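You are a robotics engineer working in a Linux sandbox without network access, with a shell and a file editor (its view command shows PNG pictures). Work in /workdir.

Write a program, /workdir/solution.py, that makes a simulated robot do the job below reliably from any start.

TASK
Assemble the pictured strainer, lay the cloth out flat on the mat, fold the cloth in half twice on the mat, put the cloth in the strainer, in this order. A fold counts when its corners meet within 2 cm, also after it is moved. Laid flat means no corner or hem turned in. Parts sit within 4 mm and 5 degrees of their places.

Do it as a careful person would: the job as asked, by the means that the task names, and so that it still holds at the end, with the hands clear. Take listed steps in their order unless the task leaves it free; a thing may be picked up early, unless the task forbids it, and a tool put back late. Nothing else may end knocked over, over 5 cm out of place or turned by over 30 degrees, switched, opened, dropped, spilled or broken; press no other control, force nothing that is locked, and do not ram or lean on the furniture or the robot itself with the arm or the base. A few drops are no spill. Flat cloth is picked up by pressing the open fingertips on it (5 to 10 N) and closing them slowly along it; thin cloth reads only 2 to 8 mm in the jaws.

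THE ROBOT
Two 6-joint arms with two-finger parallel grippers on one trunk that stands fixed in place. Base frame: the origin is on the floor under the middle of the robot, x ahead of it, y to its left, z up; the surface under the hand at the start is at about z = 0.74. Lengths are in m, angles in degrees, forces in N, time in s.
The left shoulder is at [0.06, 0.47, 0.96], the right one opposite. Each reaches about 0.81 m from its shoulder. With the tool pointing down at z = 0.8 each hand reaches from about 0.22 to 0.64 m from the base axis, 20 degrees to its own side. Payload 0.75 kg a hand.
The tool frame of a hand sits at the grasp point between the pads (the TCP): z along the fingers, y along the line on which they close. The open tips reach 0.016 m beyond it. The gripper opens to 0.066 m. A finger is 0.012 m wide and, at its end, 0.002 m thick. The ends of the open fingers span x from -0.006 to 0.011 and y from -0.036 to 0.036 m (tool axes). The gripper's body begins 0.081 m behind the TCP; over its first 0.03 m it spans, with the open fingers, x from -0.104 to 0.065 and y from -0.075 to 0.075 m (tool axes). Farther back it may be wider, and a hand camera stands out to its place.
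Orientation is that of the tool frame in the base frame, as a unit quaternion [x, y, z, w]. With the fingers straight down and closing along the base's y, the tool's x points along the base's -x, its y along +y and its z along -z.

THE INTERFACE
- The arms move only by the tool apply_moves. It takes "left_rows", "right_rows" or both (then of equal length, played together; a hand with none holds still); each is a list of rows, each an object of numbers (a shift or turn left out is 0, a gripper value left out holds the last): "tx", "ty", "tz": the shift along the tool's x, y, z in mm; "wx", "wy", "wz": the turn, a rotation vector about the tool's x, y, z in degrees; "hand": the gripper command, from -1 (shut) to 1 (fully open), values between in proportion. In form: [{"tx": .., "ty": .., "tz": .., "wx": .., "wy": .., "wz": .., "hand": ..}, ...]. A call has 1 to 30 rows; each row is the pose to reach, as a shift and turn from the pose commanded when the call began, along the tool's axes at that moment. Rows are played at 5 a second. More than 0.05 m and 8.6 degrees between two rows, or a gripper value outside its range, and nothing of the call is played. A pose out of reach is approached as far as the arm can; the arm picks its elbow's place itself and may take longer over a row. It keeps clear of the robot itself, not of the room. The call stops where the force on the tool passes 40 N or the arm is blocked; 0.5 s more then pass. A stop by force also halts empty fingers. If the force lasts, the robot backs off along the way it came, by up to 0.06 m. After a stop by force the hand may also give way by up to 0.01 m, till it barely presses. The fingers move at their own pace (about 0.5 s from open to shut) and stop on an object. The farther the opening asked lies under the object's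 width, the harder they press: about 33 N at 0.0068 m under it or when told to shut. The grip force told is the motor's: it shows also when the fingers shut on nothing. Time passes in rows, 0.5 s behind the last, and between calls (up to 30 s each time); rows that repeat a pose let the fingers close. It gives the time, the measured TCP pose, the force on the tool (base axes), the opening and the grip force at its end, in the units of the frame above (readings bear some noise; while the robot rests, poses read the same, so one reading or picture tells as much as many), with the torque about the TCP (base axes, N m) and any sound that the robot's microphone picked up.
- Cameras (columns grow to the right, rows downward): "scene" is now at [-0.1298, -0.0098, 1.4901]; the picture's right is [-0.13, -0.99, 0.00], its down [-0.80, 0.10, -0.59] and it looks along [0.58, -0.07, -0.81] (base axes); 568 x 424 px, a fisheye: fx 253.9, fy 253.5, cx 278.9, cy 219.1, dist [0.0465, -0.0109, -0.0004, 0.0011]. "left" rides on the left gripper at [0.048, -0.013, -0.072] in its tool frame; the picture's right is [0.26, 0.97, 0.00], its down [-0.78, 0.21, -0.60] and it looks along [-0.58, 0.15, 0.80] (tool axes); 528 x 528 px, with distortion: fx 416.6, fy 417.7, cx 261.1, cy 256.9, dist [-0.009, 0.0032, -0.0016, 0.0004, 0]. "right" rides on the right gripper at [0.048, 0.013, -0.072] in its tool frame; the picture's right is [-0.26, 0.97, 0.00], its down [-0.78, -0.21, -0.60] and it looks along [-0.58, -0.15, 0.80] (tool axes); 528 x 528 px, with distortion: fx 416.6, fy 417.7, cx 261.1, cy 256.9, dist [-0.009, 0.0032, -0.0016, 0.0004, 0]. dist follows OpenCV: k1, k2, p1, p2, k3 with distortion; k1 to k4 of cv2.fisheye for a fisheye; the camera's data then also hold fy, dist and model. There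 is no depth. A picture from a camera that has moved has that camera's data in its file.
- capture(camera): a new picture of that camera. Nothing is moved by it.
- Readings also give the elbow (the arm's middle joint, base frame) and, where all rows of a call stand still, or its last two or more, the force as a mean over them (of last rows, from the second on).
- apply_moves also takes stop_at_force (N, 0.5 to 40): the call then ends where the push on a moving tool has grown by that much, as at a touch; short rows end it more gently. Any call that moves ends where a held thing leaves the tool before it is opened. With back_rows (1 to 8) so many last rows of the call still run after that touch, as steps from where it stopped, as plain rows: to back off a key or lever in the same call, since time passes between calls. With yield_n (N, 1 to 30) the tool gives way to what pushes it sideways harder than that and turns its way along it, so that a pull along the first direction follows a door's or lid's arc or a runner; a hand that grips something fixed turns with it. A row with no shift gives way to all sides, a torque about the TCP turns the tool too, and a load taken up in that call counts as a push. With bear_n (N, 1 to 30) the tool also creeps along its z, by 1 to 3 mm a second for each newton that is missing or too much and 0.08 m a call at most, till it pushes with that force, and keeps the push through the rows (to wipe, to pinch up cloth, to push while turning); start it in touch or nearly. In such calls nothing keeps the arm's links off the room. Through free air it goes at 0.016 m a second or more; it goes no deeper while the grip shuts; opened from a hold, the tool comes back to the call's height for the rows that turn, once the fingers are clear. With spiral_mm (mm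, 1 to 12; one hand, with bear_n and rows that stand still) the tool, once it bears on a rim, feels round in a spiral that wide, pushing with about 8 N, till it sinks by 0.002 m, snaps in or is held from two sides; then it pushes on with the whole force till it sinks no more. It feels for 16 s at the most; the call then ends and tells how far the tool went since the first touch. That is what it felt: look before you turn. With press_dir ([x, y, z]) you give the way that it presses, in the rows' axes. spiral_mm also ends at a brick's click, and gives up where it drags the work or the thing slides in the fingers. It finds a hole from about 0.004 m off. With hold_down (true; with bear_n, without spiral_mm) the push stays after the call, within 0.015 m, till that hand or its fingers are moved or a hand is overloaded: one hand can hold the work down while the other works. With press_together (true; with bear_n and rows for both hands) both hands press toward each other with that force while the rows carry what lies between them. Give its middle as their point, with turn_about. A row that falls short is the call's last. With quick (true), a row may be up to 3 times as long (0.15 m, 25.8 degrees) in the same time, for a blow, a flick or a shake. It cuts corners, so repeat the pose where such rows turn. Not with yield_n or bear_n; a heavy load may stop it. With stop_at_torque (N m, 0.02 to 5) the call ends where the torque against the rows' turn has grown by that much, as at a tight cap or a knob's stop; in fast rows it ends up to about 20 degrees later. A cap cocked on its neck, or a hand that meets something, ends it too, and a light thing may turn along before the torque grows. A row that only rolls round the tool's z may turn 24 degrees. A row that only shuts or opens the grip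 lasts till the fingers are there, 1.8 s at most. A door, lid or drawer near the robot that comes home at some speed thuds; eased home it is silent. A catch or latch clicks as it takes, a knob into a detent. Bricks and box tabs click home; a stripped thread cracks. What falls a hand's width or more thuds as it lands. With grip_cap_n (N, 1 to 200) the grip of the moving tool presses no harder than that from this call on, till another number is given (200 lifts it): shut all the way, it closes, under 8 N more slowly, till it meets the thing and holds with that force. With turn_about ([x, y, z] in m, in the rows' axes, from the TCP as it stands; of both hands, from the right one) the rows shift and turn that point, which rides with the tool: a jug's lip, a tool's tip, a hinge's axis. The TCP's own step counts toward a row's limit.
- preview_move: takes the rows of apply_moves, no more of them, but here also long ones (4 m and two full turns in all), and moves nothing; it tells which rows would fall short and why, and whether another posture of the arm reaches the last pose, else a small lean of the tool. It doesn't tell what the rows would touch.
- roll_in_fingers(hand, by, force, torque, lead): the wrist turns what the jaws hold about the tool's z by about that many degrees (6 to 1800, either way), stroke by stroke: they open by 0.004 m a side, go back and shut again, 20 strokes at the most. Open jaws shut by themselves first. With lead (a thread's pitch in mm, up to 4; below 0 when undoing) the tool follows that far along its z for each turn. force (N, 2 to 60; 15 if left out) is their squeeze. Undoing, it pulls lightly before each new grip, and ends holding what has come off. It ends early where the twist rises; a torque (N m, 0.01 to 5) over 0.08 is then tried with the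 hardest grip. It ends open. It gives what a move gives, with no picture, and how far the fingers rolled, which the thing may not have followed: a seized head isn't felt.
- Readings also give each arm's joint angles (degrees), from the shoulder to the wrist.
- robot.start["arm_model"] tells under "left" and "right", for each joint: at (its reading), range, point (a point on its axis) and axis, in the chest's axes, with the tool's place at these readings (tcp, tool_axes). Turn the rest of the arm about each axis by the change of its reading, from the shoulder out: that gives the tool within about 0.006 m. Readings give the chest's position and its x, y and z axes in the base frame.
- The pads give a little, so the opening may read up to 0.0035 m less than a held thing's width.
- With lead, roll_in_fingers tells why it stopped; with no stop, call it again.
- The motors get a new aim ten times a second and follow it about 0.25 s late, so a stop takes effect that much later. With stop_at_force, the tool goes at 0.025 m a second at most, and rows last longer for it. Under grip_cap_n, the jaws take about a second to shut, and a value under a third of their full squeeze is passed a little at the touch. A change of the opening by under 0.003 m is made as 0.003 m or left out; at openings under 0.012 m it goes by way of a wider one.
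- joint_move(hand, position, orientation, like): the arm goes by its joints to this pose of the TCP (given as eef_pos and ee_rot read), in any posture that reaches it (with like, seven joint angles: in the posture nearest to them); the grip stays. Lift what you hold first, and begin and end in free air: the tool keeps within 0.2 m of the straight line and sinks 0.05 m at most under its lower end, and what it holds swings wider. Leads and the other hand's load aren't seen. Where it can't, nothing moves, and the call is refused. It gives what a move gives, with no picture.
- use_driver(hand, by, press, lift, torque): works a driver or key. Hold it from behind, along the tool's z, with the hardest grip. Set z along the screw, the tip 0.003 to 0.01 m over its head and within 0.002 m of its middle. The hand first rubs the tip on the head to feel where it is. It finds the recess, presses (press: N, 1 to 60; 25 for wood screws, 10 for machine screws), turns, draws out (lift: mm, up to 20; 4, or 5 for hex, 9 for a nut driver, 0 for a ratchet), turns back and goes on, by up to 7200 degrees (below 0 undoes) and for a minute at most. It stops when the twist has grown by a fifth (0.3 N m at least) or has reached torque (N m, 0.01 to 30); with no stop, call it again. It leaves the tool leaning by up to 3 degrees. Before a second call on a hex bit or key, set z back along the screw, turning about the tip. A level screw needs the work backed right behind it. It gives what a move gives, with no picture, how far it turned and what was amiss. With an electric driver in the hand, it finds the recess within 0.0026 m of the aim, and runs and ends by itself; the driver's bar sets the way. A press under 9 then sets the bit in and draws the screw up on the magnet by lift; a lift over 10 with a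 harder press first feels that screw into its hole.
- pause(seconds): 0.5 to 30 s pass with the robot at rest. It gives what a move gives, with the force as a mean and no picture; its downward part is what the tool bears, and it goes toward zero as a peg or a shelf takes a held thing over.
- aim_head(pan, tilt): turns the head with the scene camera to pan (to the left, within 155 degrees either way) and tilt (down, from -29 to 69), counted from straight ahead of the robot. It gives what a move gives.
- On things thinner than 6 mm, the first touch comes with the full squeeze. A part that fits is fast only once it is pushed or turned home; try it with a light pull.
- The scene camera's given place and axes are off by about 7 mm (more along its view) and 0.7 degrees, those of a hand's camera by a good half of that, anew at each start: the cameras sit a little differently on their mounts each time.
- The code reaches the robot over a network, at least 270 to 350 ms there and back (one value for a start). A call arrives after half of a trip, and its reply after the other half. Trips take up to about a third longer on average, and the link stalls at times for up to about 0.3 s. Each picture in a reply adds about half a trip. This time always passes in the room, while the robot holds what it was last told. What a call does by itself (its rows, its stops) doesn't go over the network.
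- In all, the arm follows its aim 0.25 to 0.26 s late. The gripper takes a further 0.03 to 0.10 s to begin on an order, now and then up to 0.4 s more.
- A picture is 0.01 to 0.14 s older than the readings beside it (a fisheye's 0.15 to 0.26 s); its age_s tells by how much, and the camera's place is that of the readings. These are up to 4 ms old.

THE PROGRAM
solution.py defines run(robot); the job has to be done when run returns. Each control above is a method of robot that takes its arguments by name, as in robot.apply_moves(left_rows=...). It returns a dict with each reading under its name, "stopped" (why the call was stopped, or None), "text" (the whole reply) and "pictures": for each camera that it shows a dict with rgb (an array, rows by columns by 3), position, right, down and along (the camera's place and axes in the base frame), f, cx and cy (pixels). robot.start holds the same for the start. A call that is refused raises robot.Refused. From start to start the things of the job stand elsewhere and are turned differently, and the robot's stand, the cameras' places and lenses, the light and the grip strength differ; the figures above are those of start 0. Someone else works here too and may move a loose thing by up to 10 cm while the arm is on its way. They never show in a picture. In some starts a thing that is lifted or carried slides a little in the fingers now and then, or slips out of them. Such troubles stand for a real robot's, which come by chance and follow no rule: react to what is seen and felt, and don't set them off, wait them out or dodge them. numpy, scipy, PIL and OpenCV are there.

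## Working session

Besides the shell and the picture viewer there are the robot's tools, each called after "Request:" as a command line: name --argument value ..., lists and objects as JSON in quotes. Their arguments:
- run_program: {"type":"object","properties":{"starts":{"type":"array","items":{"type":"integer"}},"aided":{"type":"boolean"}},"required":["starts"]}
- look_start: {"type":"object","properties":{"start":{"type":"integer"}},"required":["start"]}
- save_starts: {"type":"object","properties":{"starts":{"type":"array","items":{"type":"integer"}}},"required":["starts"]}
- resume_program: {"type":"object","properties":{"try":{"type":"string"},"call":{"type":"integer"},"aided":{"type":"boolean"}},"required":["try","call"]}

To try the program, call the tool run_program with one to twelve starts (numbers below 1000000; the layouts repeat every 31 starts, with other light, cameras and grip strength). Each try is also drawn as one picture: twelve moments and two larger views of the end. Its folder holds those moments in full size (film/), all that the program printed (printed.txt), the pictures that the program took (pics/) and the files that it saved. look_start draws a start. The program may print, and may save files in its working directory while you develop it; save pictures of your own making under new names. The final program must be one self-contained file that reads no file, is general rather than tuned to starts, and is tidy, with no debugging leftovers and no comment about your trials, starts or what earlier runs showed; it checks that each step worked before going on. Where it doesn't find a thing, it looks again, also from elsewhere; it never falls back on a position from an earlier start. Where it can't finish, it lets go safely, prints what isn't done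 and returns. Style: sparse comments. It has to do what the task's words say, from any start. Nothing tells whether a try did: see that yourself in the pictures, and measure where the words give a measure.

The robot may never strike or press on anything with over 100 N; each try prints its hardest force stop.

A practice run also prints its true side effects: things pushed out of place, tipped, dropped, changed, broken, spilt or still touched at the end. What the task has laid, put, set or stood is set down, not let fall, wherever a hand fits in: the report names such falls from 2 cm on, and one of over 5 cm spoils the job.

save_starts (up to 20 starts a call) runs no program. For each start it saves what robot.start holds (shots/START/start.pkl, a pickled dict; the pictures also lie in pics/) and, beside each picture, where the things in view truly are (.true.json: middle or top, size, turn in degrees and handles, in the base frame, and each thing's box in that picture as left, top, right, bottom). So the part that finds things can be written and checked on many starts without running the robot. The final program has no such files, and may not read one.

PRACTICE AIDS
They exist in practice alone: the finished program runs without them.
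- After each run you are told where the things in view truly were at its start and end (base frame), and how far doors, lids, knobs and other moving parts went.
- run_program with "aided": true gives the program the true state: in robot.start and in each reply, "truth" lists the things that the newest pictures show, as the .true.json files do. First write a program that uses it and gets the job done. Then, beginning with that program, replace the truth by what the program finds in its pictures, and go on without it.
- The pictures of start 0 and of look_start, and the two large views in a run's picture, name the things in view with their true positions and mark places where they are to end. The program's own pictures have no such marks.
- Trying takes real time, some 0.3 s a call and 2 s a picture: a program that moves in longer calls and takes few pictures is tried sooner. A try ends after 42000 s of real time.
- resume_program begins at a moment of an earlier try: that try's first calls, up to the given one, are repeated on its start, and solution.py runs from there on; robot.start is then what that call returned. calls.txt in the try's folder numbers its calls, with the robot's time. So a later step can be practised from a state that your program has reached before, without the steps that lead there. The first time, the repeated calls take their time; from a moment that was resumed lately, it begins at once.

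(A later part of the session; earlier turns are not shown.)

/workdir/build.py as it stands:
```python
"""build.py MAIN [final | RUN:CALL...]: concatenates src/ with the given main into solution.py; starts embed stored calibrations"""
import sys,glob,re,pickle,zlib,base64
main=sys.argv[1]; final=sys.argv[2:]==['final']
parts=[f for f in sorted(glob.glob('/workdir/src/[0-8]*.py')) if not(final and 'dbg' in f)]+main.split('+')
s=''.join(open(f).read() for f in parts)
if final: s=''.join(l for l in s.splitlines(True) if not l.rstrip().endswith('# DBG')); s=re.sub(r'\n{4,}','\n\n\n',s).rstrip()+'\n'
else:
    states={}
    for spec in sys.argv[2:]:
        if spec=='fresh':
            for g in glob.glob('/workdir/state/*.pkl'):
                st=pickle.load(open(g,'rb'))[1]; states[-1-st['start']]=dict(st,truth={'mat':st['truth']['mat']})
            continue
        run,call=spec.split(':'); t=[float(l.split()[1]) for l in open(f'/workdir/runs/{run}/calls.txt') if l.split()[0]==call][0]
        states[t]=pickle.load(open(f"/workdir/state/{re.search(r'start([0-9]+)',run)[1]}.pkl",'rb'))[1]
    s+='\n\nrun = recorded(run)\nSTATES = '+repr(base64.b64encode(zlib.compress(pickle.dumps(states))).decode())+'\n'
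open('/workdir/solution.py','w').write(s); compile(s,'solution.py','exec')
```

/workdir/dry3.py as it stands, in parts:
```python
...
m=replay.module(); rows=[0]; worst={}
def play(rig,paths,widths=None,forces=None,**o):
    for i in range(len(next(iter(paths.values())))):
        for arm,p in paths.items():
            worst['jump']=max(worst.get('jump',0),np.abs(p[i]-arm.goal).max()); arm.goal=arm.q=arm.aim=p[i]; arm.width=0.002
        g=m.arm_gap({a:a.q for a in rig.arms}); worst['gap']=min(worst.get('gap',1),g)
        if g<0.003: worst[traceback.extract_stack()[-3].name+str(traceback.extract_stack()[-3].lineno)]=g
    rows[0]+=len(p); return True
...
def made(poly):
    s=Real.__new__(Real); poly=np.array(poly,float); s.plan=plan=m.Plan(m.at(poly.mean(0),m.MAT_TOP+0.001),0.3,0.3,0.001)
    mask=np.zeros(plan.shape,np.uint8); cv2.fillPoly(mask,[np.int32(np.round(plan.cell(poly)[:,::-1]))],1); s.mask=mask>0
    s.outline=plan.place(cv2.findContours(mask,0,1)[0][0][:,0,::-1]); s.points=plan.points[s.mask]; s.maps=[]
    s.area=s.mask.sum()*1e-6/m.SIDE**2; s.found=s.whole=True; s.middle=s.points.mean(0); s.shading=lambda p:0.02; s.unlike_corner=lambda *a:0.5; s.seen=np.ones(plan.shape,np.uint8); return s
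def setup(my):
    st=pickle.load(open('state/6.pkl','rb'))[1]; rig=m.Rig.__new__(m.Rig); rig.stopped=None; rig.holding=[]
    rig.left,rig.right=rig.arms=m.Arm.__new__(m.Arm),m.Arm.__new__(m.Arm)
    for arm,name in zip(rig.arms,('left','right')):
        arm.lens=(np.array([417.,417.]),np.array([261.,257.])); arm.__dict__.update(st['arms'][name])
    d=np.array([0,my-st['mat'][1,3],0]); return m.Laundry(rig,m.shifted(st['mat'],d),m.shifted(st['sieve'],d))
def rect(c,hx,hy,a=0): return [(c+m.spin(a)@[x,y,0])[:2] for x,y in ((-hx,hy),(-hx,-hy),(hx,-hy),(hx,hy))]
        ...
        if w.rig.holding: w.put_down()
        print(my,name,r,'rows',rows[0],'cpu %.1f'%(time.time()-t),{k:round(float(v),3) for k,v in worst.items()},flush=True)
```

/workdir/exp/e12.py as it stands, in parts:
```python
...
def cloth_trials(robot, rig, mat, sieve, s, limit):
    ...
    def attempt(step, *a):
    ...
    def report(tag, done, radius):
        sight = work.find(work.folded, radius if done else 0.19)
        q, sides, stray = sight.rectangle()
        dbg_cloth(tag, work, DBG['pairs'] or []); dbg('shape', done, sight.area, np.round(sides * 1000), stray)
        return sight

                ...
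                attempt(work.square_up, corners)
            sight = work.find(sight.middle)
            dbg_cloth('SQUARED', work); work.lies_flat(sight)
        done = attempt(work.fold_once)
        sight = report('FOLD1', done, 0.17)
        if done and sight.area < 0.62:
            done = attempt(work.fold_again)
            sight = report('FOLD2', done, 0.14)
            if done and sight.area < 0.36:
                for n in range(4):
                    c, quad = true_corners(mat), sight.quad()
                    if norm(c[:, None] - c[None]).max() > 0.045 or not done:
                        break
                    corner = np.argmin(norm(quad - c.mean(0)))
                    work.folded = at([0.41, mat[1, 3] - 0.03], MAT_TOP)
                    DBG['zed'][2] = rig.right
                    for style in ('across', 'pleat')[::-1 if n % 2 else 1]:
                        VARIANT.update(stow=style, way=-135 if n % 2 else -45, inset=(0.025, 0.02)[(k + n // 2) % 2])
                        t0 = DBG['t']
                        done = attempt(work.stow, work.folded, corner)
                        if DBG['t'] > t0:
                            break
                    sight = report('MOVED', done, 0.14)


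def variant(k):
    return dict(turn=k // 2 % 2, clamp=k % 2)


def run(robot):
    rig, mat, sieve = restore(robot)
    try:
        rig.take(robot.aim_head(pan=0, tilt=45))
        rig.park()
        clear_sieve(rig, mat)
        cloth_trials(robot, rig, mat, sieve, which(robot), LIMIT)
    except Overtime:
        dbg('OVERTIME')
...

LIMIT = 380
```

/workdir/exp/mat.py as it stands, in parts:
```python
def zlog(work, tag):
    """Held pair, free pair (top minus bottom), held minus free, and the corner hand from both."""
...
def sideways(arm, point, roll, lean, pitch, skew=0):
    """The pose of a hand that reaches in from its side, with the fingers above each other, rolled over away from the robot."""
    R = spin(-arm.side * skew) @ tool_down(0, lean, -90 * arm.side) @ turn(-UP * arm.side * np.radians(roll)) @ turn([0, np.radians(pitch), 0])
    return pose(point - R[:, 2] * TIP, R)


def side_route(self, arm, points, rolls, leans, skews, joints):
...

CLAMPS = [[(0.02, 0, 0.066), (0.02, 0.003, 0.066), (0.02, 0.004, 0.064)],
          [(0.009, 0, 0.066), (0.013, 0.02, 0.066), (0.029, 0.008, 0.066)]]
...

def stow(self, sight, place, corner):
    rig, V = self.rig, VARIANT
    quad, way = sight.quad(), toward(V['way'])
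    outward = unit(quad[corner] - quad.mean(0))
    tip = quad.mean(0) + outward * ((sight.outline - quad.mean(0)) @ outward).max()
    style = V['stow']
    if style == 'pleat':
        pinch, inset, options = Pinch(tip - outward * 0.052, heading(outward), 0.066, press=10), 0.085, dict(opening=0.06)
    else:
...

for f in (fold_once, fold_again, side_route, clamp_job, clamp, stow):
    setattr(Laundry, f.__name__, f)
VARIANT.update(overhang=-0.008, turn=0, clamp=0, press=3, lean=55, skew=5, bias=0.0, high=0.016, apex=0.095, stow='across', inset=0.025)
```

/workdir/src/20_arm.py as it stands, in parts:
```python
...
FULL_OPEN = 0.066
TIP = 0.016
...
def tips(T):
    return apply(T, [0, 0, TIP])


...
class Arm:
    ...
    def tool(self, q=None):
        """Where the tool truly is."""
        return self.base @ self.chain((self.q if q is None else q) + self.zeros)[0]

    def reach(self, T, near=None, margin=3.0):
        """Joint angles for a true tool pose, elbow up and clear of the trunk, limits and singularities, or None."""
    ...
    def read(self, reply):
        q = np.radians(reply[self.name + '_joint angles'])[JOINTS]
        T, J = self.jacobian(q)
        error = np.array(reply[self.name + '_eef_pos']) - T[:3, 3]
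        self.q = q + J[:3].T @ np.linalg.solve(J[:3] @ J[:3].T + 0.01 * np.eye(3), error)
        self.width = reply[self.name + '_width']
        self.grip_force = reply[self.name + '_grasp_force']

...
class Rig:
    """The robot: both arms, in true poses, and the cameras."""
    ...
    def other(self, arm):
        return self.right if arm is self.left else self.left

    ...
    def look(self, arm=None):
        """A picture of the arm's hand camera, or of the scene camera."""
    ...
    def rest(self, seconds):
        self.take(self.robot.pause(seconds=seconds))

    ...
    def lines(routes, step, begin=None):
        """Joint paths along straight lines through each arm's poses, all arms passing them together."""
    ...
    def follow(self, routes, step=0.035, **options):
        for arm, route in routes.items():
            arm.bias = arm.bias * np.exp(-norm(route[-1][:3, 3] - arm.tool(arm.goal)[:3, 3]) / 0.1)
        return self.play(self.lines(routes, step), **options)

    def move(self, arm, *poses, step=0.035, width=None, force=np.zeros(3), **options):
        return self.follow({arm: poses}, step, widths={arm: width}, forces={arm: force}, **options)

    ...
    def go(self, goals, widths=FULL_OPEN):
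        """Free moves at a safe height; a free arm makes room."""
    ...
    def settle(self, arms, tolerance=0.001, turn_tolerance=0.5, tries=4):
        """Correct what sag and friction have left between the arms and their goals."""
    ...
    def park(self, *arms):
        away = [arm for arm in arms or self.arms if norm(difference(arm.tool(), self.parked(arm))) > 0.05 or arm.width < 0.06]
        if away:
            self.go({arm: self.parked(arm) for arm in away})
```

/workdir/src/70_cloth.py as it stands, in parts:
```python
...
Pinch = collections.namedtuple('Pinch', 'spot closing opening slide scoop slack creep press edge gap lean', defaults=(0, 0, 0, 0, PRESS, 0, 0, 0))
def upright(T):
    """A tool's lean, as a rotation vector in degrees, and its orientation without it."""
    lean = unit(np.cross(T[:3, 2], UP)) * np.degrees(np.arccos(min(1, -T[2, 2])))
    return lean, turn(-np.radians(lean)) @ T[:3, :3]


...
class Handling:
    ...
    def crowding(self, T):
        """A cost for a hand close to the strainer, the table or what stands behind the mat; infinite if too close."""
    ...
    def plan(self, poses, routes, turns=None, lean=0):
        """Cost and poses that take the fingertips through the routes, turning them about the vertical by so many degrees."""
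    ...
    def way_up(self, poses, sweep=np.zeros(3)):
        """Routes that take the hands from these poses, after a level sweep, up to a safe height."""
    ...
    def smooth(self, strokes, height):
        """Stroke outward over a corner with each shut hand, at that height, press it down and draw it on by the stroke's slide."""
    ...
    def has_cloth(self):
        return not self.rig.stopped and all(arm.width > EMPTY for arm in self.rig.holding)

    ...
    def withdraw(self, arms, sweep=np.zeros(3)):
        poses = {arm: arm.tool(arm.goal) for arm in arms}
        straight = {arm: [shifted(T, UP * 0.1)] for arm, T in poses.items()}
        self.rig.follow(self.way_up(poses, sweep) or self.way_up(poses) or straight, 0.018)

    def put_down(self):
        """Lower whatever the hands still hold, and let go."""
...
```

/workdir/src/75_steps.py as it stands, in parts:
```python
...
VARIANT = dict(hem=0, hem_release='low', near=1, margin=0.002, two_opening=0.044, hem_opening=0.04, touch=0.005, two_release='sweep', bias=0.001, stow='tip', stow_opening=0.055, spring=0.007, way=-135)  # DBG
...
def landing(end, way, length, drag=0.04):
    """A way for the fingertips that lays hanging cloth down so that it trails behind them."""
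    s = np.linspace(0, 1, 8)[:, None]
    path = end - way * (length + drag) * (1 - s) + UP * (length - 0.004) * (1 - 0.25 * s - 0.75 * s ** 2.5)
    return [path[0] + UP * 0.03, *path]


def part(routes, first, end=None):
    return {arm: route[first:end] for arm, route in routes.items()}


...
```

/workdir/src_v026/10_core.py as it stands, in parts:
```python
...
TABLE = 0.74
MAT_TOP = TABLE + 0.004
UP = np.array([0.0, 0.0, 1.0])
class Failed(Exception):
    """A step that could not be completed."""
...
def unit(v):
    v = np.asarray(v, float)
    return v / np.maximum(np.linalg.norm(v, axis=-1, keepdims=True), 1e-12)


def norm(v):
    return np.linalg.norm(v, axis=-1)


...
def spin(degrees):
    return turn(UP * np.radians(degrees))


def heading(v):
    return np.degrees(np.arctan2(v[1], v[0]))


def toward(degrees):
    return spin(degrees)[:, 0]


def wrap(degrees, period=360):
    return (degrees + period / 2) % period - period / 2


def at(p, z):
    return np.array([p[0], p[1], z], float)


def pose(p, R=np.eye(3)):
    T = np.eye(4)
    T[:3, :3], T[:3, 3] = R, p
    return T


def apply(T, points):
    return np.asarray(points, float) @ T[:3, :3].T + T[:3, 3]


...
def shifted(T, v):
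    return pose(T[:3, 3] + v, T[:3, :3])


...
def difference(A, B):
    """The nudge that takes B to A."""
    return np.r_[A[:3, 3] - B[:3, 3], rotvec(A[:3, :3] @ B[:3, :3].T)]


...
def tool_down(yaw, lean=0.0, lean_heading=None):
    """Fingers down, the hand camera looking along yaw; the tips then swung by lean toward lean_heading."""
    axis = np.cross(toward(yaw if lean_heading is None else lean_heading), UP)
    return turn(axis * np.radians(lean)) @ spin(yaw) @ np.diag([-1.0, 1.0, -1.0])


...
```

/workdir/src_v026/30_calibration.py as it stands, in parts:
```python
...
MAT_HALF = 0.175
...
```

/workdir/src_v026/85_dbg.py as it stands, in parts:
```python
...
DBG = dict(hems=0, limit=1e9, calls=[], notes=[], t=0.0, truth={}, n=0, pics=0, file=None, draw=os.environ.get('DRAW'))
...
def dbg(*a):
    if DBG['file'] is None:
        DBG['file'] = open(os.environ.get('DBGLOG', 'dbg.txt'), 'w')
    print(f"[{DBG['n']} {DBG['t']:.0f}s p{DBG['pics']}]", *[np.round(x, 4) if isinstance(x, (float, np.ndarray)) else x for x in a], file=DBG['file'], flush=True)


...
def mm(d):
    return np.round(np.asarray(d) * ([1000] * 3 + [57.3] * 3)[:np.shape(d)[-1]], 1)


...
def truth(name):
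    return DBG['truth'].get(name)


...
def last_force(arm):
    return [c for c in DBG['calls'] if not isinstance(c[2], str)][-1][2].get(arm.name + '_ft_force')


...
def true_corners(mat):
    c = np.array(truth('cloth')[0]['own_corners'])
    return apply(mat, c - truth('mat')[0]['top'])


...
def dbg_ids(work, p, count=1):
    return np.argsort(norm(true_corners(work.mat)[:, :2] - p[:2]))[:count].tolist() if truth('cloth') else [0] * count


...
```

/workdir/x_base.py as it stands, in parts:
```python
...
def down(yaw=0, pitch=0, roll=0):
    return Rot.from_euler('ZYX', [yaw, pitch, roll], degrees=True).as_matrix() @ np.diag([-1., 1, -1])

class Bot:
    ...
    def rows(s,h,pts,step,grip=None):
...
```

View /workdir/v/a.png

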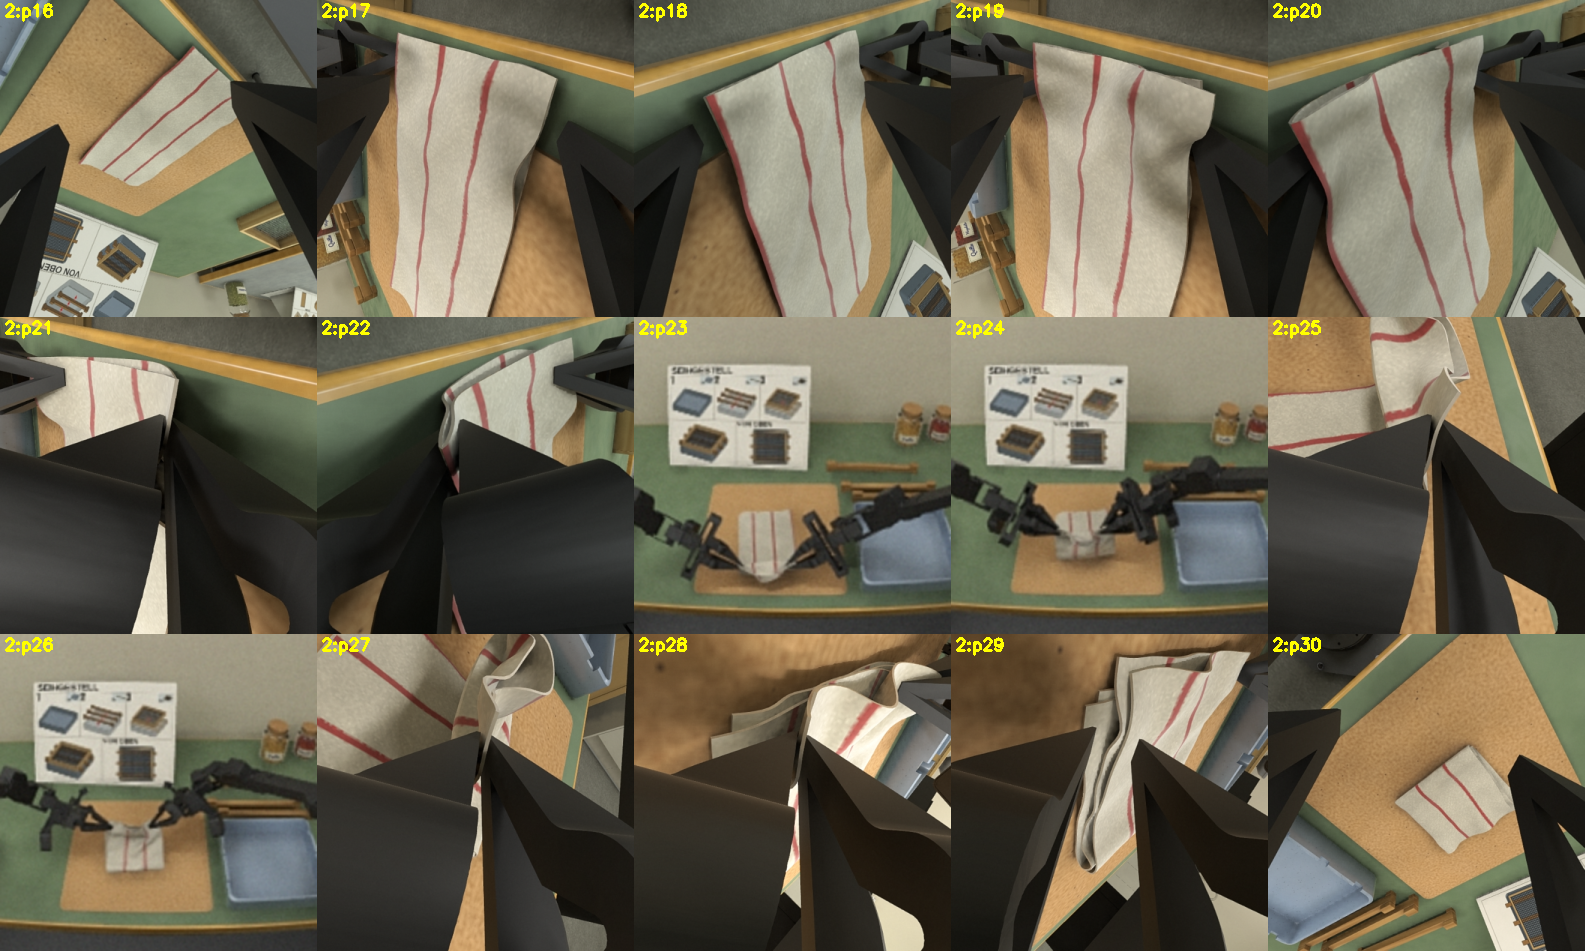

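```bash
cd /workdir && cp exp/mat.py exp/mat_032.py && python3 - <<'EOF'
import re
s=open('exp/mat.py').read()
a=s.index('CLAMPS = [')
new='''def creep(self, routes, step, **options):
    """Follow the routes in short moves, taking out after each what the joints have lagged."""
    paths = self.lines(routes, step)
    for i in range(len(next(iter(paths.values())))):
        if not self.play(part(paths, i, i + 1), **options):
            return False
        dbg('creep', [(mm(difference(arm.tool(), arm.tool(arm.goal)))[:3].tolist(), round(1000 * (lower_tip(arm) - TABLE), 1)) for arm in paths])
        for arm in paths:
            arm.bias = arm.bias + 0.7 * np.clip(arm.goal - arm.q, -0.02, 0.02)
    return True


def lower_tip(arm):
    return apply(arm.tool(), [[0, y * (arm.width / 2 + 0.002), TIP] for y in (1, -1)])[:, 2].min()


Rig.creep = creep
BITE = 0.02


def clamp_job(self, arm, rim):
    """Poses and openings that slide the lower finger along the mat's edge under the cloth's rim, and bring the other down on it."""
    V = VARIANT
    marks = [(inward, z, FULL_OPEN) for inward, z in ((-0.04, 0.13), (-0.036, 0.008), (-0.02, 0.0025), (-0.008, V['clear']), (0.006, V['clear']), (BITE, 0.003))] + [
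        (BITE, 0.003 + 0.01 * s, FULL_OPEN * (1 - s)) for s in (0.25, 0.5, 0.7, 0.85, 1)]
    for lean, skew in itertools.product((55, 50, 45, 40), (0, 5, 10, 15, 20, 25)):
        across = spin(-arm.side * skew) @ [0, -arm.side * np.cos(np.radians(lean)), np.sin(np.radians(lean))]
        poses = [sideways(arm, at(rim, TABLE + z) - [0, arm.side * inward, 0] + (opening / 2 + 0.002) * across, 0, lean, 0, skew) for inward, z, opening in marks]
        if all(arm.reach(T, margin=2) is not None and self.crowding(T) < 0.9 for T in poses):
            dbg('clamp', arm.name, lean, skew, tips(poses[-1]))
            return poses, [mark[2] for mark in marks], lean, skew
    raise Failed('the hands do not reach the mat\\'s edge')


def clamp(self, jobs):
    rig, V, arms = self.rig, VARIANT, list(jobs)
    poses = {arm: job[0] for arm, job in jobs.items()}

    def log(tag, i):
        dbg(tag, [(mm(difference(arm.tool(), poses[arm][i]))[:3].tolist(), last_force(arm)) for arm in arms]); zlog(self, tag)
        rig.look(arms[0])

    if len(arms) == 1:
        rig.park(rig.other(*arms))
    rig.go({arm: route[0] for arm, route in poses.items()})
    for lift in (0, 0.001, 0.002):
        rig.follow(part(poses, 1, 2), 0.02)
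        rig.settle(arms, 0.0015, 0.7, 2)
        if rig.creep({arm: [shifted(T, UP * lift) for T in route[2:6]] for arm, route in poses.items()}, 0.0075):
            break
    log('under', 5)
    paths = rig.lines(part(poses, 6), 0.05)
    rig.play(paths, {arm: np.interp(np.linspace(0, 1, len(path)), np.linspace(0, 1, 5), jobs[arm][1][6:]) for arm, path in paths.items()})
    rig.holding += arms
    log('clamped', -1)
    return self.has_cloth()


def unclamp(self, routes):
    rig = self.rig
    rig.holding = []
    paths = rig.lines(part(routes, 0, 1), 0.003)
    rig.play(paths, {arm: np.linspace(0, 0.016, len(path) + 1)[1:] for arm, path in paths.items()})
    zlog(self, 'opened')
    rig.follow(part(routes, 1, 2), 0.008)
    zlog(self, 'left'); rig.look(list(routes)[0])
    rig.follow(part(routes, 2), 0.018)
    zlog(self, 'released')


def fold_again(self, sight):
    rig, V = self.rig, VARIANT
    quad = sight.quad()
    hem, crease, far_crease, far_hem = quad
    sides = {rig.left: (hem, far_hem), rig.right: (crease, far_crease)}
    if truth('cloth'):
        c = true_corners(self.mat)
        DBG['zed'] = [sorted(dbg_ids(self, p, 2), key=lambda i: c[i, 2]) for p in (hem, far_hem)] + [rig.left]
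        DBG['pairs'] = []
        dbg('seen off', mm(c[DBG['zed'][0]] - hem).round().tolist(), mm(c[DBG['zed'][1]] - far_hem).round().tolist(), 'quad', mm(quad)[:, :2].round().tolist())
    zlog(self, 'before')
    x = self.middle[0] - MAT_HALF - 0.01
    if not x - 0.04 < hem[0] < x:
        raise Failed('the strip does not overhang')
    jobs, routes = {}, {}
    for arm, (near, far) in sides.items():
        along = unit(far - near)
        jobs[arm] = poses, _, lean, skew = self.clamp_job(arm, near + along * (x - near[0]))
        first = tips(poses[-1])
        last = at(first + along * ((far + near - 2 * first) @ along + V['bias']), MAT_TOP + V['high']) + [0, arm.side * V['wider'], 0]
        s = np.array([0.08, 0.18, 0.3, 0.42, 0.54, 0.66, 0.78, 0.9, 1])
        points = first + (last - first) * s[:, None] + np.sin(np.pi * s)[:, None] * [0, 0, V['apex']]
        rolls, leans = 180 * (s + 0.08 * np.sin(2 * np.pi * s)), 60 + 0 * s
        leans[-2:] = 55, 50
        away = points[-1] + [(0, arm.side * y, z) for y, z in ((-0.003, 0.005), (BITE + 0.004, 0.006), (BITE + 0.01, 0.03), (BITE + 0.01, 0.07), (BITE + 0.01, 0.11))]
        rolls, leans = np.r_[rolls, rolls[-1] * np.array([1, 1, 0.9, 0.8, 0.7])], np.r_[leans, 50, 50, 45, 40, 35]
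        routes[arm] = self.side_route(arm, np.r_[points, away], rolls, leans, np.r_[skew + (V['skew'] - skew) * s, [V['skew']] * 5], arm.reach(poses[-1], margin=0))
    if not self.clamp(jobs):
        return False
    cuts = 0, 4, 9
    for a, b in zip(cuts, cuts[1:]):
        rig.follow(part(routes, a, b), 0.014)
        zlog(self, f'leg{b}')
        if not self.has_cloth():
            return False
    rig.settle(rig.arms, 0.002, 1, 2)
    zlog(self, 'laid'); rig.look(rig.left)
    self.unclamp(part(routes, -5))
    return True


def pat(self, sight, corner):
    """Press the stack of corners down."""
    quad = sight.quad()
    outward = unit(quad[corner] - quad.mean(0))
    done = self.smooth({self.rig.left: Pinch(quad[corner] - outward * 0.02, heading(outward), 0, slack=90, press=5)}, 0.013)
    zlog(self, 'patted')
    return done


def slide_job(self, arm, spot, place, swing, yaw):
    poses, cost, lean, joints = [], 0, 0, None
    for share in np.linspace(0, 1, 9):
        p = at(spot + (place - spot) * min(1, 1.6 * share), MAT_TOP + 0.006)
        for lean in sorted(range(-28, 29, 4), key=lambda a: abs(a) + 0.5 * abs(a - lean)):
            R = tool_down(yaw + swing * share, lean)
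            T = pose(p + UP * 0.006 * abs(R[2, 0]) - R[:, 2] * TIP, R)
            q = arm.reach(T, margin=3)
            if q is not None and (joints is None or np.abs(q - joints).max() < 1) and self.crowding(T) < 0.5:
                break
        else:
            return np.inf, arm, None
        poses, cost, joints = poses + [T], cost + abs(lean), q
    return cost, arm, poses


def slide(self, spot, place, swing):
    """Press the open fingertips on the folded cloth, and draw it to the place, turning it by swing."""
    rig, V = self.rig, VARIANT
    for cost, arm, poses in sorted((self.slide_job(arm, spot, place, swing, yaw) for arm in rig.arms for yaw in range(0, 360, 20)), key=lambda job: job[0]):
        if cost == np.inf:
            raise Failed('the hands do not reach across the cloth')
        above = self.way_up({arm: poses[0]})
        if above and self.way_up({arm: poses[-1]}):
            break
    dbg('slide', arm.name, cost, spot, place, swing)
    rig.park(rig.other(arm))
    rig.go({arm: above[arm][-1]})
    rig.move(arm, above[arm][0], shifted(poses[0], UP * 0.016), step=0.025)
    rig.settle([arm], 0.002, 1, 2)
    rig.move(arm, poses[0], step=0.006, force=-V['drag'] * UP)
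    dbg('pressed', mm(difference(arm.tool(), poses[0]))[:3].tolist(), last_force(arm)); zlog(self, 'D pressed')
    for i in (1, 3, 5, 7):
        way = unit(at(tips(poses[i + 1]) - tips(poses[i - 1]), 0)) * (i < 6)
        if not rig.move(arm, *poses[i:i + 2], step=0.008, force=V['drag'] * (0.4 * way - UP)):
            break
        dbg('drawn', mm(difference(arm.tool(), poses[i + 1]))[:3].tolist(), round(np.degrees(difference(arm.tool(), poses[i + 1])[5])), last_force(arm)); zlog(self, f'D {i}')
    rig.move(arm, shifted(arm.tool(), UP * 0.002), shifted(arm.tool(), UP * 0.02), step=0.01)
    self.withdraw([arm])
    zlog(self, 'D done')
    return True


def bring(self, sight, corner, way, place):
    quad = sight.quad()
    swing = wrap(way - heading(quad[corner] - quad.mean(0)))
    return self.slide(quad.mean(0), place, swing + 360 * (swing < -150))


def stow_clamped(self, sight, place):
    rig, V, arm = self.rig, VARIANT, self.rig.right
    quad, way = sight.quad(), toward(-135)
    near, far = quad[1], quad[2]
    x = self.middle[0] - MAT_HALF - 0.01
    dbg('overhang', near[0] - x)
    job = self.clamp_job(arm, near + unit(far - near) * (x - near[0]))
    first, T = tips(job[0][-1]), job[0][-1]
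    path = landing(place + way * 0.068 + UP * 0.016, way, 0.165)
    route = [first + [0.005, 0.005, 0.03], first + [0.03, 0.03, 0.12], at(first + [0.06, 0.04, 0], path[0][2]), path[0] + UP * 0.02] + path[1:]
    route += [path[-1] + (0, y, z) for y, z in ((0.002, 0.004), (-BITE - 0.002, 0.016), (-BITE - 0.008, 0.04), (-BITE - 0.008, 0.11))]
    legs = self.plan({arm: T}, {arm: route}, None, np.cross(toward(90), UP) * V['carry'])[1]
    if not legs:
        raise Failed('no plan')
    routes = {arm: [leg[arm] for leg in legs]}
    dbg('leans', [int(norm(upright(T)[0])) for T in routes[arm]])
    zlog(self, 'S before')
    if not self.clamp({arm: job}):
        return False
    rig.follow(part(routes, 0, 4), 0.018)
    rig.rest(0.8)
    zlog(self, 'S hung'); rig.look()
    if not self.has_cloth():
        return False
    rig.follow(part(routes, 4, -4), 0.016)
    zlog(self, 'S laid')
    self.unclamp(part(routes, -4))
    return True


'''
b=s.index('def stow(self, sight, place, corner)')
s=s[:a]+new+s[b:]
s=s.replace("for f in (fold_once, fold_again, side_route, clamp_job, clamp, stow):","for f in (fold_once, fold_again, side_route, clamp_job, clamp, unclamp, stow, pat, slide_job, slide, bring, stow_clamped):")
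s=s[:s.index("VARIANT.update(overhang")]+"VARIANT.update(overhang=-0.01, turn=0, clear=0.0008, skew=5, bias=-0.007, wider=0.005, high=0.016, apex=0.095, stow='pleat', drag=4, carry=40)\n"
open('exp/mat.py','w').write(s)

s=open('exp/e12.py').read()
a=s.index("            if done and sight.area < 0.36:")
b=s.index("def variant(k)")
s=s[:a]+'''            if done and sight.area < 0.36:
                attempt(work.pat, 3)
                sight = report('PATTED', done, 0.14)
                y = np.clip(mat[1, 3], 0, 0.05)
                for n in range(3):
                    c, quad = true_corners(mat), sight.quad()
                    if norm(c[:, None] - c[None]).max() > 0.045 or DBG['t'] > limit + 200:
                        break
                    corner = np.argmin(norm(quad - c.mean(0)))
                    DBG['zed'][2] = rig.right
                    pleat = n == 2
                    work.folded = at([0.37 if pleat else mat[0, 3] - MAT_HALF - 0.024 + 0.068, y], MAT_TOP)
                    for again in range(3):
                        attempt(work.bring, corner, 135 if pleat else -135, work.folded)
                        sight = report('BROUGHT', True, 0.14)
                        corner, quad = 0 if pleat else 1, sight.quad()
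                        if pleat or abs(quad[1, 0] - work.folded[0] + 0.068) < 0.008:
                            break
                    work.folded = at([0.41, y], MAT_TOP)
                    if pleat:
                        VARIANT.update(way=-135)
                        done = attempt(work.stow, work.folded, corner)
                    else:
                        done = attempt(work.stow_clamped, work.folded)
                    sight = report('MOVED', done, 0.14)
                return


'''+s[b:].replace("dict(turn=k // 2 % 2, clamp=k % 2)","dict(turn=k // 2 % 2, clear=(0.0008, 0.0013)[k % 2], drag=(3, 5)[k // 2 % 2], carry=(40, 25)[k % 2])")
s=s.replace("LIMIT = 380","LIMIT = 450")
open('exp/e13.py','w').write(s)
EOF
cat > dry7.py <<'EOF'
from dry3 import *
for my in (-0.05,0,0.05,0.1):
    w=setup(my); p=w.place; m.Sight=lambda *a,**k:None; yc=np.clip(my-.06,-.07,.02)+.0675; y=np.clip(my,0,.05)
    def var(f,**k):
        def g(): m.VARIANT.update(k); return f()
        return g
    def two():
        c=m.at([w.edge+.016+.135,yc],m.MAT_TOP); w.look(c,.17); return w.fold_again(made(rect(c,.136,.07,1)))
    pk=lambda x,y:made(rect(m.at([x,y],m.MAT_TOP),.069,.069,2))
    steps=dict(two=two,pat=lambda:w.pat(pk(.455,yc),3),bring=lambda:w.bring(pk(.455,yc),3,-135,m.at([.322,y],m.MAT_TOP)),bring2=lambda:w.bring(pk(.41,y),1,-135,m.at([.322,y],m.MAT_TOP)),
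        bring3=lambda:w.bring(pk(.41,y),1,135,m.at([.37,y],m.MAT_TOP)),look=lambda:w.look(m.at([.322,y],m.MAT_TOP),.14),
        mock=var(lambda:w.stow_clamped(pk(.322,y),m.at([.41,y],m.MAT_TOP)),carry=40),mock2=var(lambda:w.stow_clamped(pk(.322,y),m.at([.41,y],m.MAT_TOP)),carry=25),
        real=var(lambda:w.stow_clamped(pk(.322,y),w.sieve[:3,3]+m.UP*m.MESH_HEIGHT),carry=40),pleat=var(lambda:w.stow(pk(.37,y),m.at([.41,y],m.MAT_TOP),0),way=-135))
    for name,f in steps.items():
        if sys.argv[1:] and name not in sys.argv[1:] and name.split('_')[0] not in sys.argv[1:]: continue
        rows[0]=0; worst.clear(); t=time.time(); m.dbg('=====',my,name)
        try: r=f()
        except m.Failed as e: r='FAILED '+str(e); m.dbg(traceback.format_exc()); w.rig.holding=[]
        if w.rig.holding: w.put_down()
        print(my,name,r,'rows',rows[0],'cpu %.1f'%(time.time()-t),{k:round(float(v),3) for k,v in worst.items()},flush=True)
EOF
python3 build.py exp/mat.py+exp/e13.py fresh && rm -f /tmp/dbg.txt; python3 dry7.py; grep -E "=====|clamp |leans|slide" /tmp/dbg.txt | cut -c1-150 | head -70
```

```text
-0.05 two True rows 96 cpu 0.6 {'jump': 0.169, 'gap': 0.025}
-0.05 pat True rows 69 cpu 1.0 {'jump': 0.148, 'gap': 0.175}
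-0.05 bring True rows 73 cpu 0.7 {'jump': 0.232, 'gap': 0.386}
-0.05 bring2 True rows 42 cpu 0.6 {'jump': 0.099, 'gap': 0.386}
-0.05 bring3 True rows 37 cpu 0.6 {'jump': 0.182, 'gap': 0.362}
-0.05 look None rows 52 cpu 0.4 {'jump': 0.115, 'gap': 0.374}
-0.05 mock True rows 106 cpu 0.3 {'jump': 0.207, 'gap': 0.396}
-0.05 mock2 True rows 84 cpu 0.3 {'jump': 0.233, 'gap': 0.379}
-0.05 real True rows 98 cpu 0.3 {'jump': 0.208, 'gap': 0.487}
-0.05 pleat True rows 87 cpu 1.6 {'jump': 0.172, 'gap': 0.33}
0 two True rows 97 cpu 0.7 {'jump': 0.228, 'gap': 0.027}
0 pat True rows 69 cpu 1.2 {'jump': 0.15, 'gap': 0.176}
0 bring True rows 73 cpu 0.7 {'jump': 0.128, 'gap': 0.386}
0 bring2 True rows 42 cpu 0.6 {'jump': 0.099, 'gap': 0.386}
0 bring3 True rows 37 cpu 0.6 {'jump': 0.182, 'gap': 0.362}
0 look None rows 52 cpu 0.4 {'jump': 0.115, 'gap': 0.374}
0 mock True rows 102 cpu 0.3 {'jump': 0.207, 'gap': 0.396}
0 mock2 True rows 84 cpu 0.3 {'jump': 0.432, 'gap': 0.379}
0 real True rows 93 cpu 0.3 {'jump': 0.193, 'gap': 0.487}
0 pleat True rows 85 cpu 1.6 {'jump': 0.172, 'gap': 0.33}
0.05 two True rows 100 cpu 0.8 {'jump': 0.237, 'gap': 0.022}
0.05 pat True rows 69 cpu 1.8 {'jump': 0.157, 'gap': 0.178}
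0.05 bring True rows 71 cpu 0.7 {'jump': 0.124, 'gap': 0.433}
0.05 bring2 True rows 39 cpu 0.6 {'jump': 0.12, 'gap': 0.453}
0.05 bring3 True rows 37 cpu 0.7 {'jump': 0.12, 'gap': 0.412}
0.05 look None rows 11 cpu 0.3 {'jump': 0.147, 'gap': 0.399}
0.05 mock True rows 110 cpu 0.4 {'jump': 0.179, 'gap': 0.346}
0.05 mock2 True rows 84 cpu 0.3 {'jump': 0.447, 'gap': 0.346}
0.05 real True rows 93 cpu 0.4 {'jump': 0.18, 'gap': 0.437}
0.05 pleat True rows 83 cpu 0.9 {'jump': 0.234, 'gap': 0.306}
0.1 two FAILED the hands do not reach the mat's edge rows 14 cpu 0.4 {'jump': 0.104, 'gap': 0.045}
0.1 pat True rows 48 cpu 1.9 {'jump': 0.117, 'gap': 0.053}
0.1 bring True rows 71 cpu 0.6 {'jump': 0.123, 'gap': 0.433}
0.1 bring2 True rows 39 cpu 0.6 {'jump': 0.12, 'gap': 0.453}
0.1 bring3 True rows 37 cpu 0.7 {'jump': 0.12, 'gap': 0.412}
0.1 look None rows 11 cpu 0.3 {'jump': 0.147, 'gap': 0.399}
0.1 mock FAILED the hands do not reach the mat's edge rows 0 cpu 0.1 {}
0.1 mock2 FAILED the hands do not reach the mat's edge rows 0 cpu 0.1 {}
0.1 real FAILED the hands do not reach the mat's edge rows 0 cpu 0.1 {}
0.1 pleat True rows 105 cpu 0.9 {'jump': 0.234, 'gap': 0.306}
[0 0s p0] ===== -0.05 two
[0 0s p0] clamp left 55 5 [0.2749 0.0447 0.7546]
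[0 0s p0] clamp right 55 0 [ 0.275  -0.053   0.7546]
[0 0s p0] ===== -0.05 pat
[0 0s p0] ===== -0.05 bring
[0 0s p0] slide left 12 [ 0.455  -0.0025  0.745 ] [0.322 0.    0.744] 178.401
[0 0s p0] ===== -0.05 bring2
[0 0s p0] slide left 0 [0.41  0.    0.745] [0.322 0.    0.744] -1.662
[0 0s p0] ===== -0.05 bring3
[0 0s p0] slide left 0 [0.41  0.    0.745] [0.37  0.    0.744] -91.662
[0 0s p0] ===== -0.05 look
[0 0s p0] ===== -0.05 mock
[0 0s p0] clamp right 55 0 [ 0.275  -0.0493  0.7546]
[0 0s p0] leans [48, 40, 40, 59, 56, 48, 40, 40, 40, 40, 40, 40, 40, 40, 40, 40]
[0 0s p0] ===== -0.05 mock2
[0 0s p0] clamp right 55 0 [ 0.275  -0.0493  0.7546]
[0 0s p0] leans [48, 40, 32, 44, 40, 35, 32, 28, 24, 24, 24, 24, 24, 24, 24, 24]
[0 0s p0] ===== -0.05 real
[0 0s p0] clamp right 55 0 [ 0.275  -0.0493  0.7546]
[0 0s p0] leans [48, 40, 40, 40, 40, 40, 40, 40, 40, 40, 40, 36, 36, 39, 40, 40]
[0 0s p0] ===== -0.05 pleat
[0 0s p0] ===== 0 two
[0 0s p0] clamp left 55 5 [0.2749 0.0547 0.7546]
[0 0s p0] clamp right 45 0 [ 0.275  -0.0427  0.7544]
[0 0s p0] ===== 0 pat
[0 0s p0] ===== 0 bring
[0 0s p0] slide left 4 [0.455  0.0075 0.745 ] [0.322 0.    0.744] 178.401
[0 0s p0] ===== 0 bring2
[0 0s p0] slide left 0 [0.41  0.    0.745] [0.322 0.    0.744] -1.662
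[0 0s p0] ===== 0 bring3
[0 0s p0] slide left 0 [0.41  0.    0.745] [0.37  0.    0.744] -91.662
[0 0s p0] ===== 0 look
[0 0s p0] ===== 0 mock
[0 0s p0] clamp right 40 0 [ 0.275  -0.0489  0.7543]
[0 0s p0] leans [40, 40, 40, 59, 56, 48, 40, 40, 40, 40, 40, 40, 40, 32, 39, 40]
[0 0s p0] ===== 0 mock2
[0 0s p0] clamp right 40 0 [ 0.275  -0.0489  0.7543]
[0 0s p0] leans [32, 27, 24, 44, 40, 35, 31, 27, 23, 24, 24, 23, 24, 24, 24, 24]
[0 0s p0] ===== 0 real
[0 0s p0] clamp right 40 0 [ 0.275  -0.0489  0.7543]
[0 0s p0] leans [40, 40, 40, 40, 40, 40, 40, 40, 40, 40, 40, 36, 36, 39, 40, 40]
[0 0s p0] ===== 0 pleat
[0 0s p0] ===== 0.05 two
[0 0s p0] clamp left 55 0 [0.275  0.1047 0.7546]
[0 0s p0] clamp right 45 0 [0.275  0.0073 0.7544]
[0 0s p0] ===== 0.05 pat
[0 0s p0] ===== 0.05 bring
[0 0s p0] slide left 0 [0.455  0.0575 0.745 ] [0.322 0.05  0.744] 178.401
[0 0s p0] ===== 0.05 bring2
[0 0s p0] slide left 0 [0.41  0.05  0.745] [0.322 0.05  0.744] -1.662
[0 0s p0] ===== 0.05 bring3
[0 0s p0] slide left 0 [0.41  0.05  0.745] [0.37  0.05  0.744] -91.662
[0 0s p0] ===== 0.05 look
[0 0s p0] ===== 0.05 mock
[0 0s p0] clamp right 40 0 [0.275  0.0011 0.7543]
[0 0s p0] leans [40, 40, 40, 55, 51, 48, 44, 39, 40, 40, 40, 31, 32, 31, 32, 32]
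[0 0s p0] ===== 0.05 mock2
[0 0s p0] clamp right 40 0 [0.275  0.0011 0.7543]
[0 0s p0] leans [32, 27, 24, 56, 51, 44, 40, 36, 31, 27, 23, 23, 24, 24, 24, 23]
[0 0s p0] ===== 0.05 real
[0 0s p0] clamp right 40 0 [0.275  0.0011 0.7543]
[0 0s p0] leans [40, 40, 40, 40, 40, 40, 40, 40, 40, 40, 40, 36, 36, 39, 40, 40]
[0 0s p0] ===== 0.05 pleat
[0 0s p0] ===== 0.1 two
[0 0s p0] clamp left 55 0 [0.275  0.1347 0.7546]
[0 0s p0] ===== 0.1 pat
[0 0s p0] ===== 0.1 bring
[0 0s p0] slide left 0 [0.455  0.0875 0.745 ] [0.322 0.05  0.744] 178.401
[0 0s p0] ===== 0.1 bring2
[0 0s p0] slide left 0 [0.41  0.05  0.745] [0.322 0.05  0.744] -1.662
```

```bash
cd /workdir && python3 - <<'EOF'
s=open('exp/e13.py').read()
s=s.replace("y = np.clip(mat[1, 3], 0, 0.05)","y = mat[1, 3] + 0.035").replace("work.folded = at([0.41, y], MAT_TOP)","work.folded = at([0.39, y - 0.06], MAT_TOP)")
open('exp/e13.py','w').write(s)
s=open('dry7.py').read()
s=s.replace("y=np.clip(my,0,.05)","y=my+.035").replace("m.at([.41,y]","m.at([.39,y-.06]").replace("pk(.41,y)","pk(.39,y-.06)")
open('dry7.py','w').write(s)
EOF
python3 build.py exp/mat.py+exp/e13.py fresh && rm -f /tmp/dbg.txt; python3 dry7.py | grep -v True; grep -E "=====|clamp |leans|slide" /tmp/dbg.txt | grep -A2 -E "mock$|real|bring[23]" | grep -v "^--" | cut -c10-150 | head -50
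```

```text
-0.05 look None rows 21 cpu 0.3 {'jump': 0.125, 'gap': 0.375}
0 look None rows 41 cpu 0.4 {'jump': 0.156, 'gap': 0.394}
0.05 look None rows 15 cpu 0.3 {'jump': 0.119, 'gap': 0.014}
0.1 two FAILED the hands do not reach the mat's edge rows 14 cpu 0.5 {'jump': 0.104, 'gap': 0.045}
0.1 look None rows 17 cpu 0.2 {'jump': 0.091, 'gap': 0.013}
 ===== -0.05 bring2
 slide right 0 [ 0.39  -0.075  0.745] [ 0.322 -0.015  0.744] -1.6621
 ===== -0.05 bring3
 slide right 0 [ 0.39  -0.075  0.745] [ 0.37  -0.015  0.744] -91.6621
 ===== -0.05 look
 ===== -0.05 mock
 clamp right 55 0 [ 0.275  -0.0643  0.7546]
 leans [48, 40, 40, 40, 40, 40, 40, 40, 40, 40, 40, 32, 35, 28, 35, 39]
 ===== -0.05 real
 clamp right 55 0 [ 0.275  -0.0643  0.7546]
 leans [48, 40, 40, 40, 40, 40, 40, 40, 40, 40, 40, 36, 36, 39, 40, 40]
 ===== 0 bring2
 slide right 0 [ 0.39  -0.025  0.745] [0.322 0.035 0.744] -1.662
 ===== 0 bring3
 slide right 0 [ 0.39  -0.025  0.745] [0.37  0.035 0.744] -91.662
 ===== 0 look
 ===== 0 mock
 clamp right 55 0 [ 0.275  -0.0143  0.7546]
 leans [48, 40, 40, 44, 40, 40, 40, 40, 40, 40, 40, 32, 35, 28, 35, 39]
 ===== 0 real
 clamp right 55 0 [ 0.275  -0.0143  0.7546]
 leans [48, 40, 40, 40, 40, 40, 40, 40, 40, 40, 40, 36, 36, 39, 40, 40]
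 ===== 0.05 bring2
 slide left 0 [0.39  0.025 0.745] [0.322 0.085 0.744] -1.662
 ===== 0.05 bring3
 slide left 0 [0.39  0.025 0.745] [0.37  0.085 0.744] -91.662
 ===== 0.05 look
 ===== 0.05 mock
 clamp right 55 0 [0.275  0.0357 0.7546]
 leans [48, 40, 40, 59, 56, 48, 40, 40, 40, 40, 40, 32, 36, 28, 35, 40]
 ===== 0.05 real
 clamp right 55 0 [0.275  0.0357 0.7546]
 leans [48, 40, 40, 40, 40, 40, 40, 40, 40, 40, 40, 36, 36, 39, 40, 40]
 ===== 0.1 bring2
 slide left 0 [0.39  0.075 0.745] [0.322 0.135 0.744] -1.662
 ===== 0.1 bring3
 slide left 0 [0.39  0.075 0.745] [0.37  0.135 0.744] -91.662
 ===== 0.1 look
 ===== 0.1 mock
 clamp right 55 0 [0.275  0.0857 0.7546]
 leans [48, 40, 40, 59, 55, 51, 48, 44, 40, 39, 40, 35, 36, 31, 32, 32]
 ===== 0.1 real
 clamp right 55 0 [0.275  0.0857 0.7546]
 leans [48, 40, 40, 40, 40, 40, 40, 40, 40, 40, 40, 36, 36, 39, 40, 40]
```

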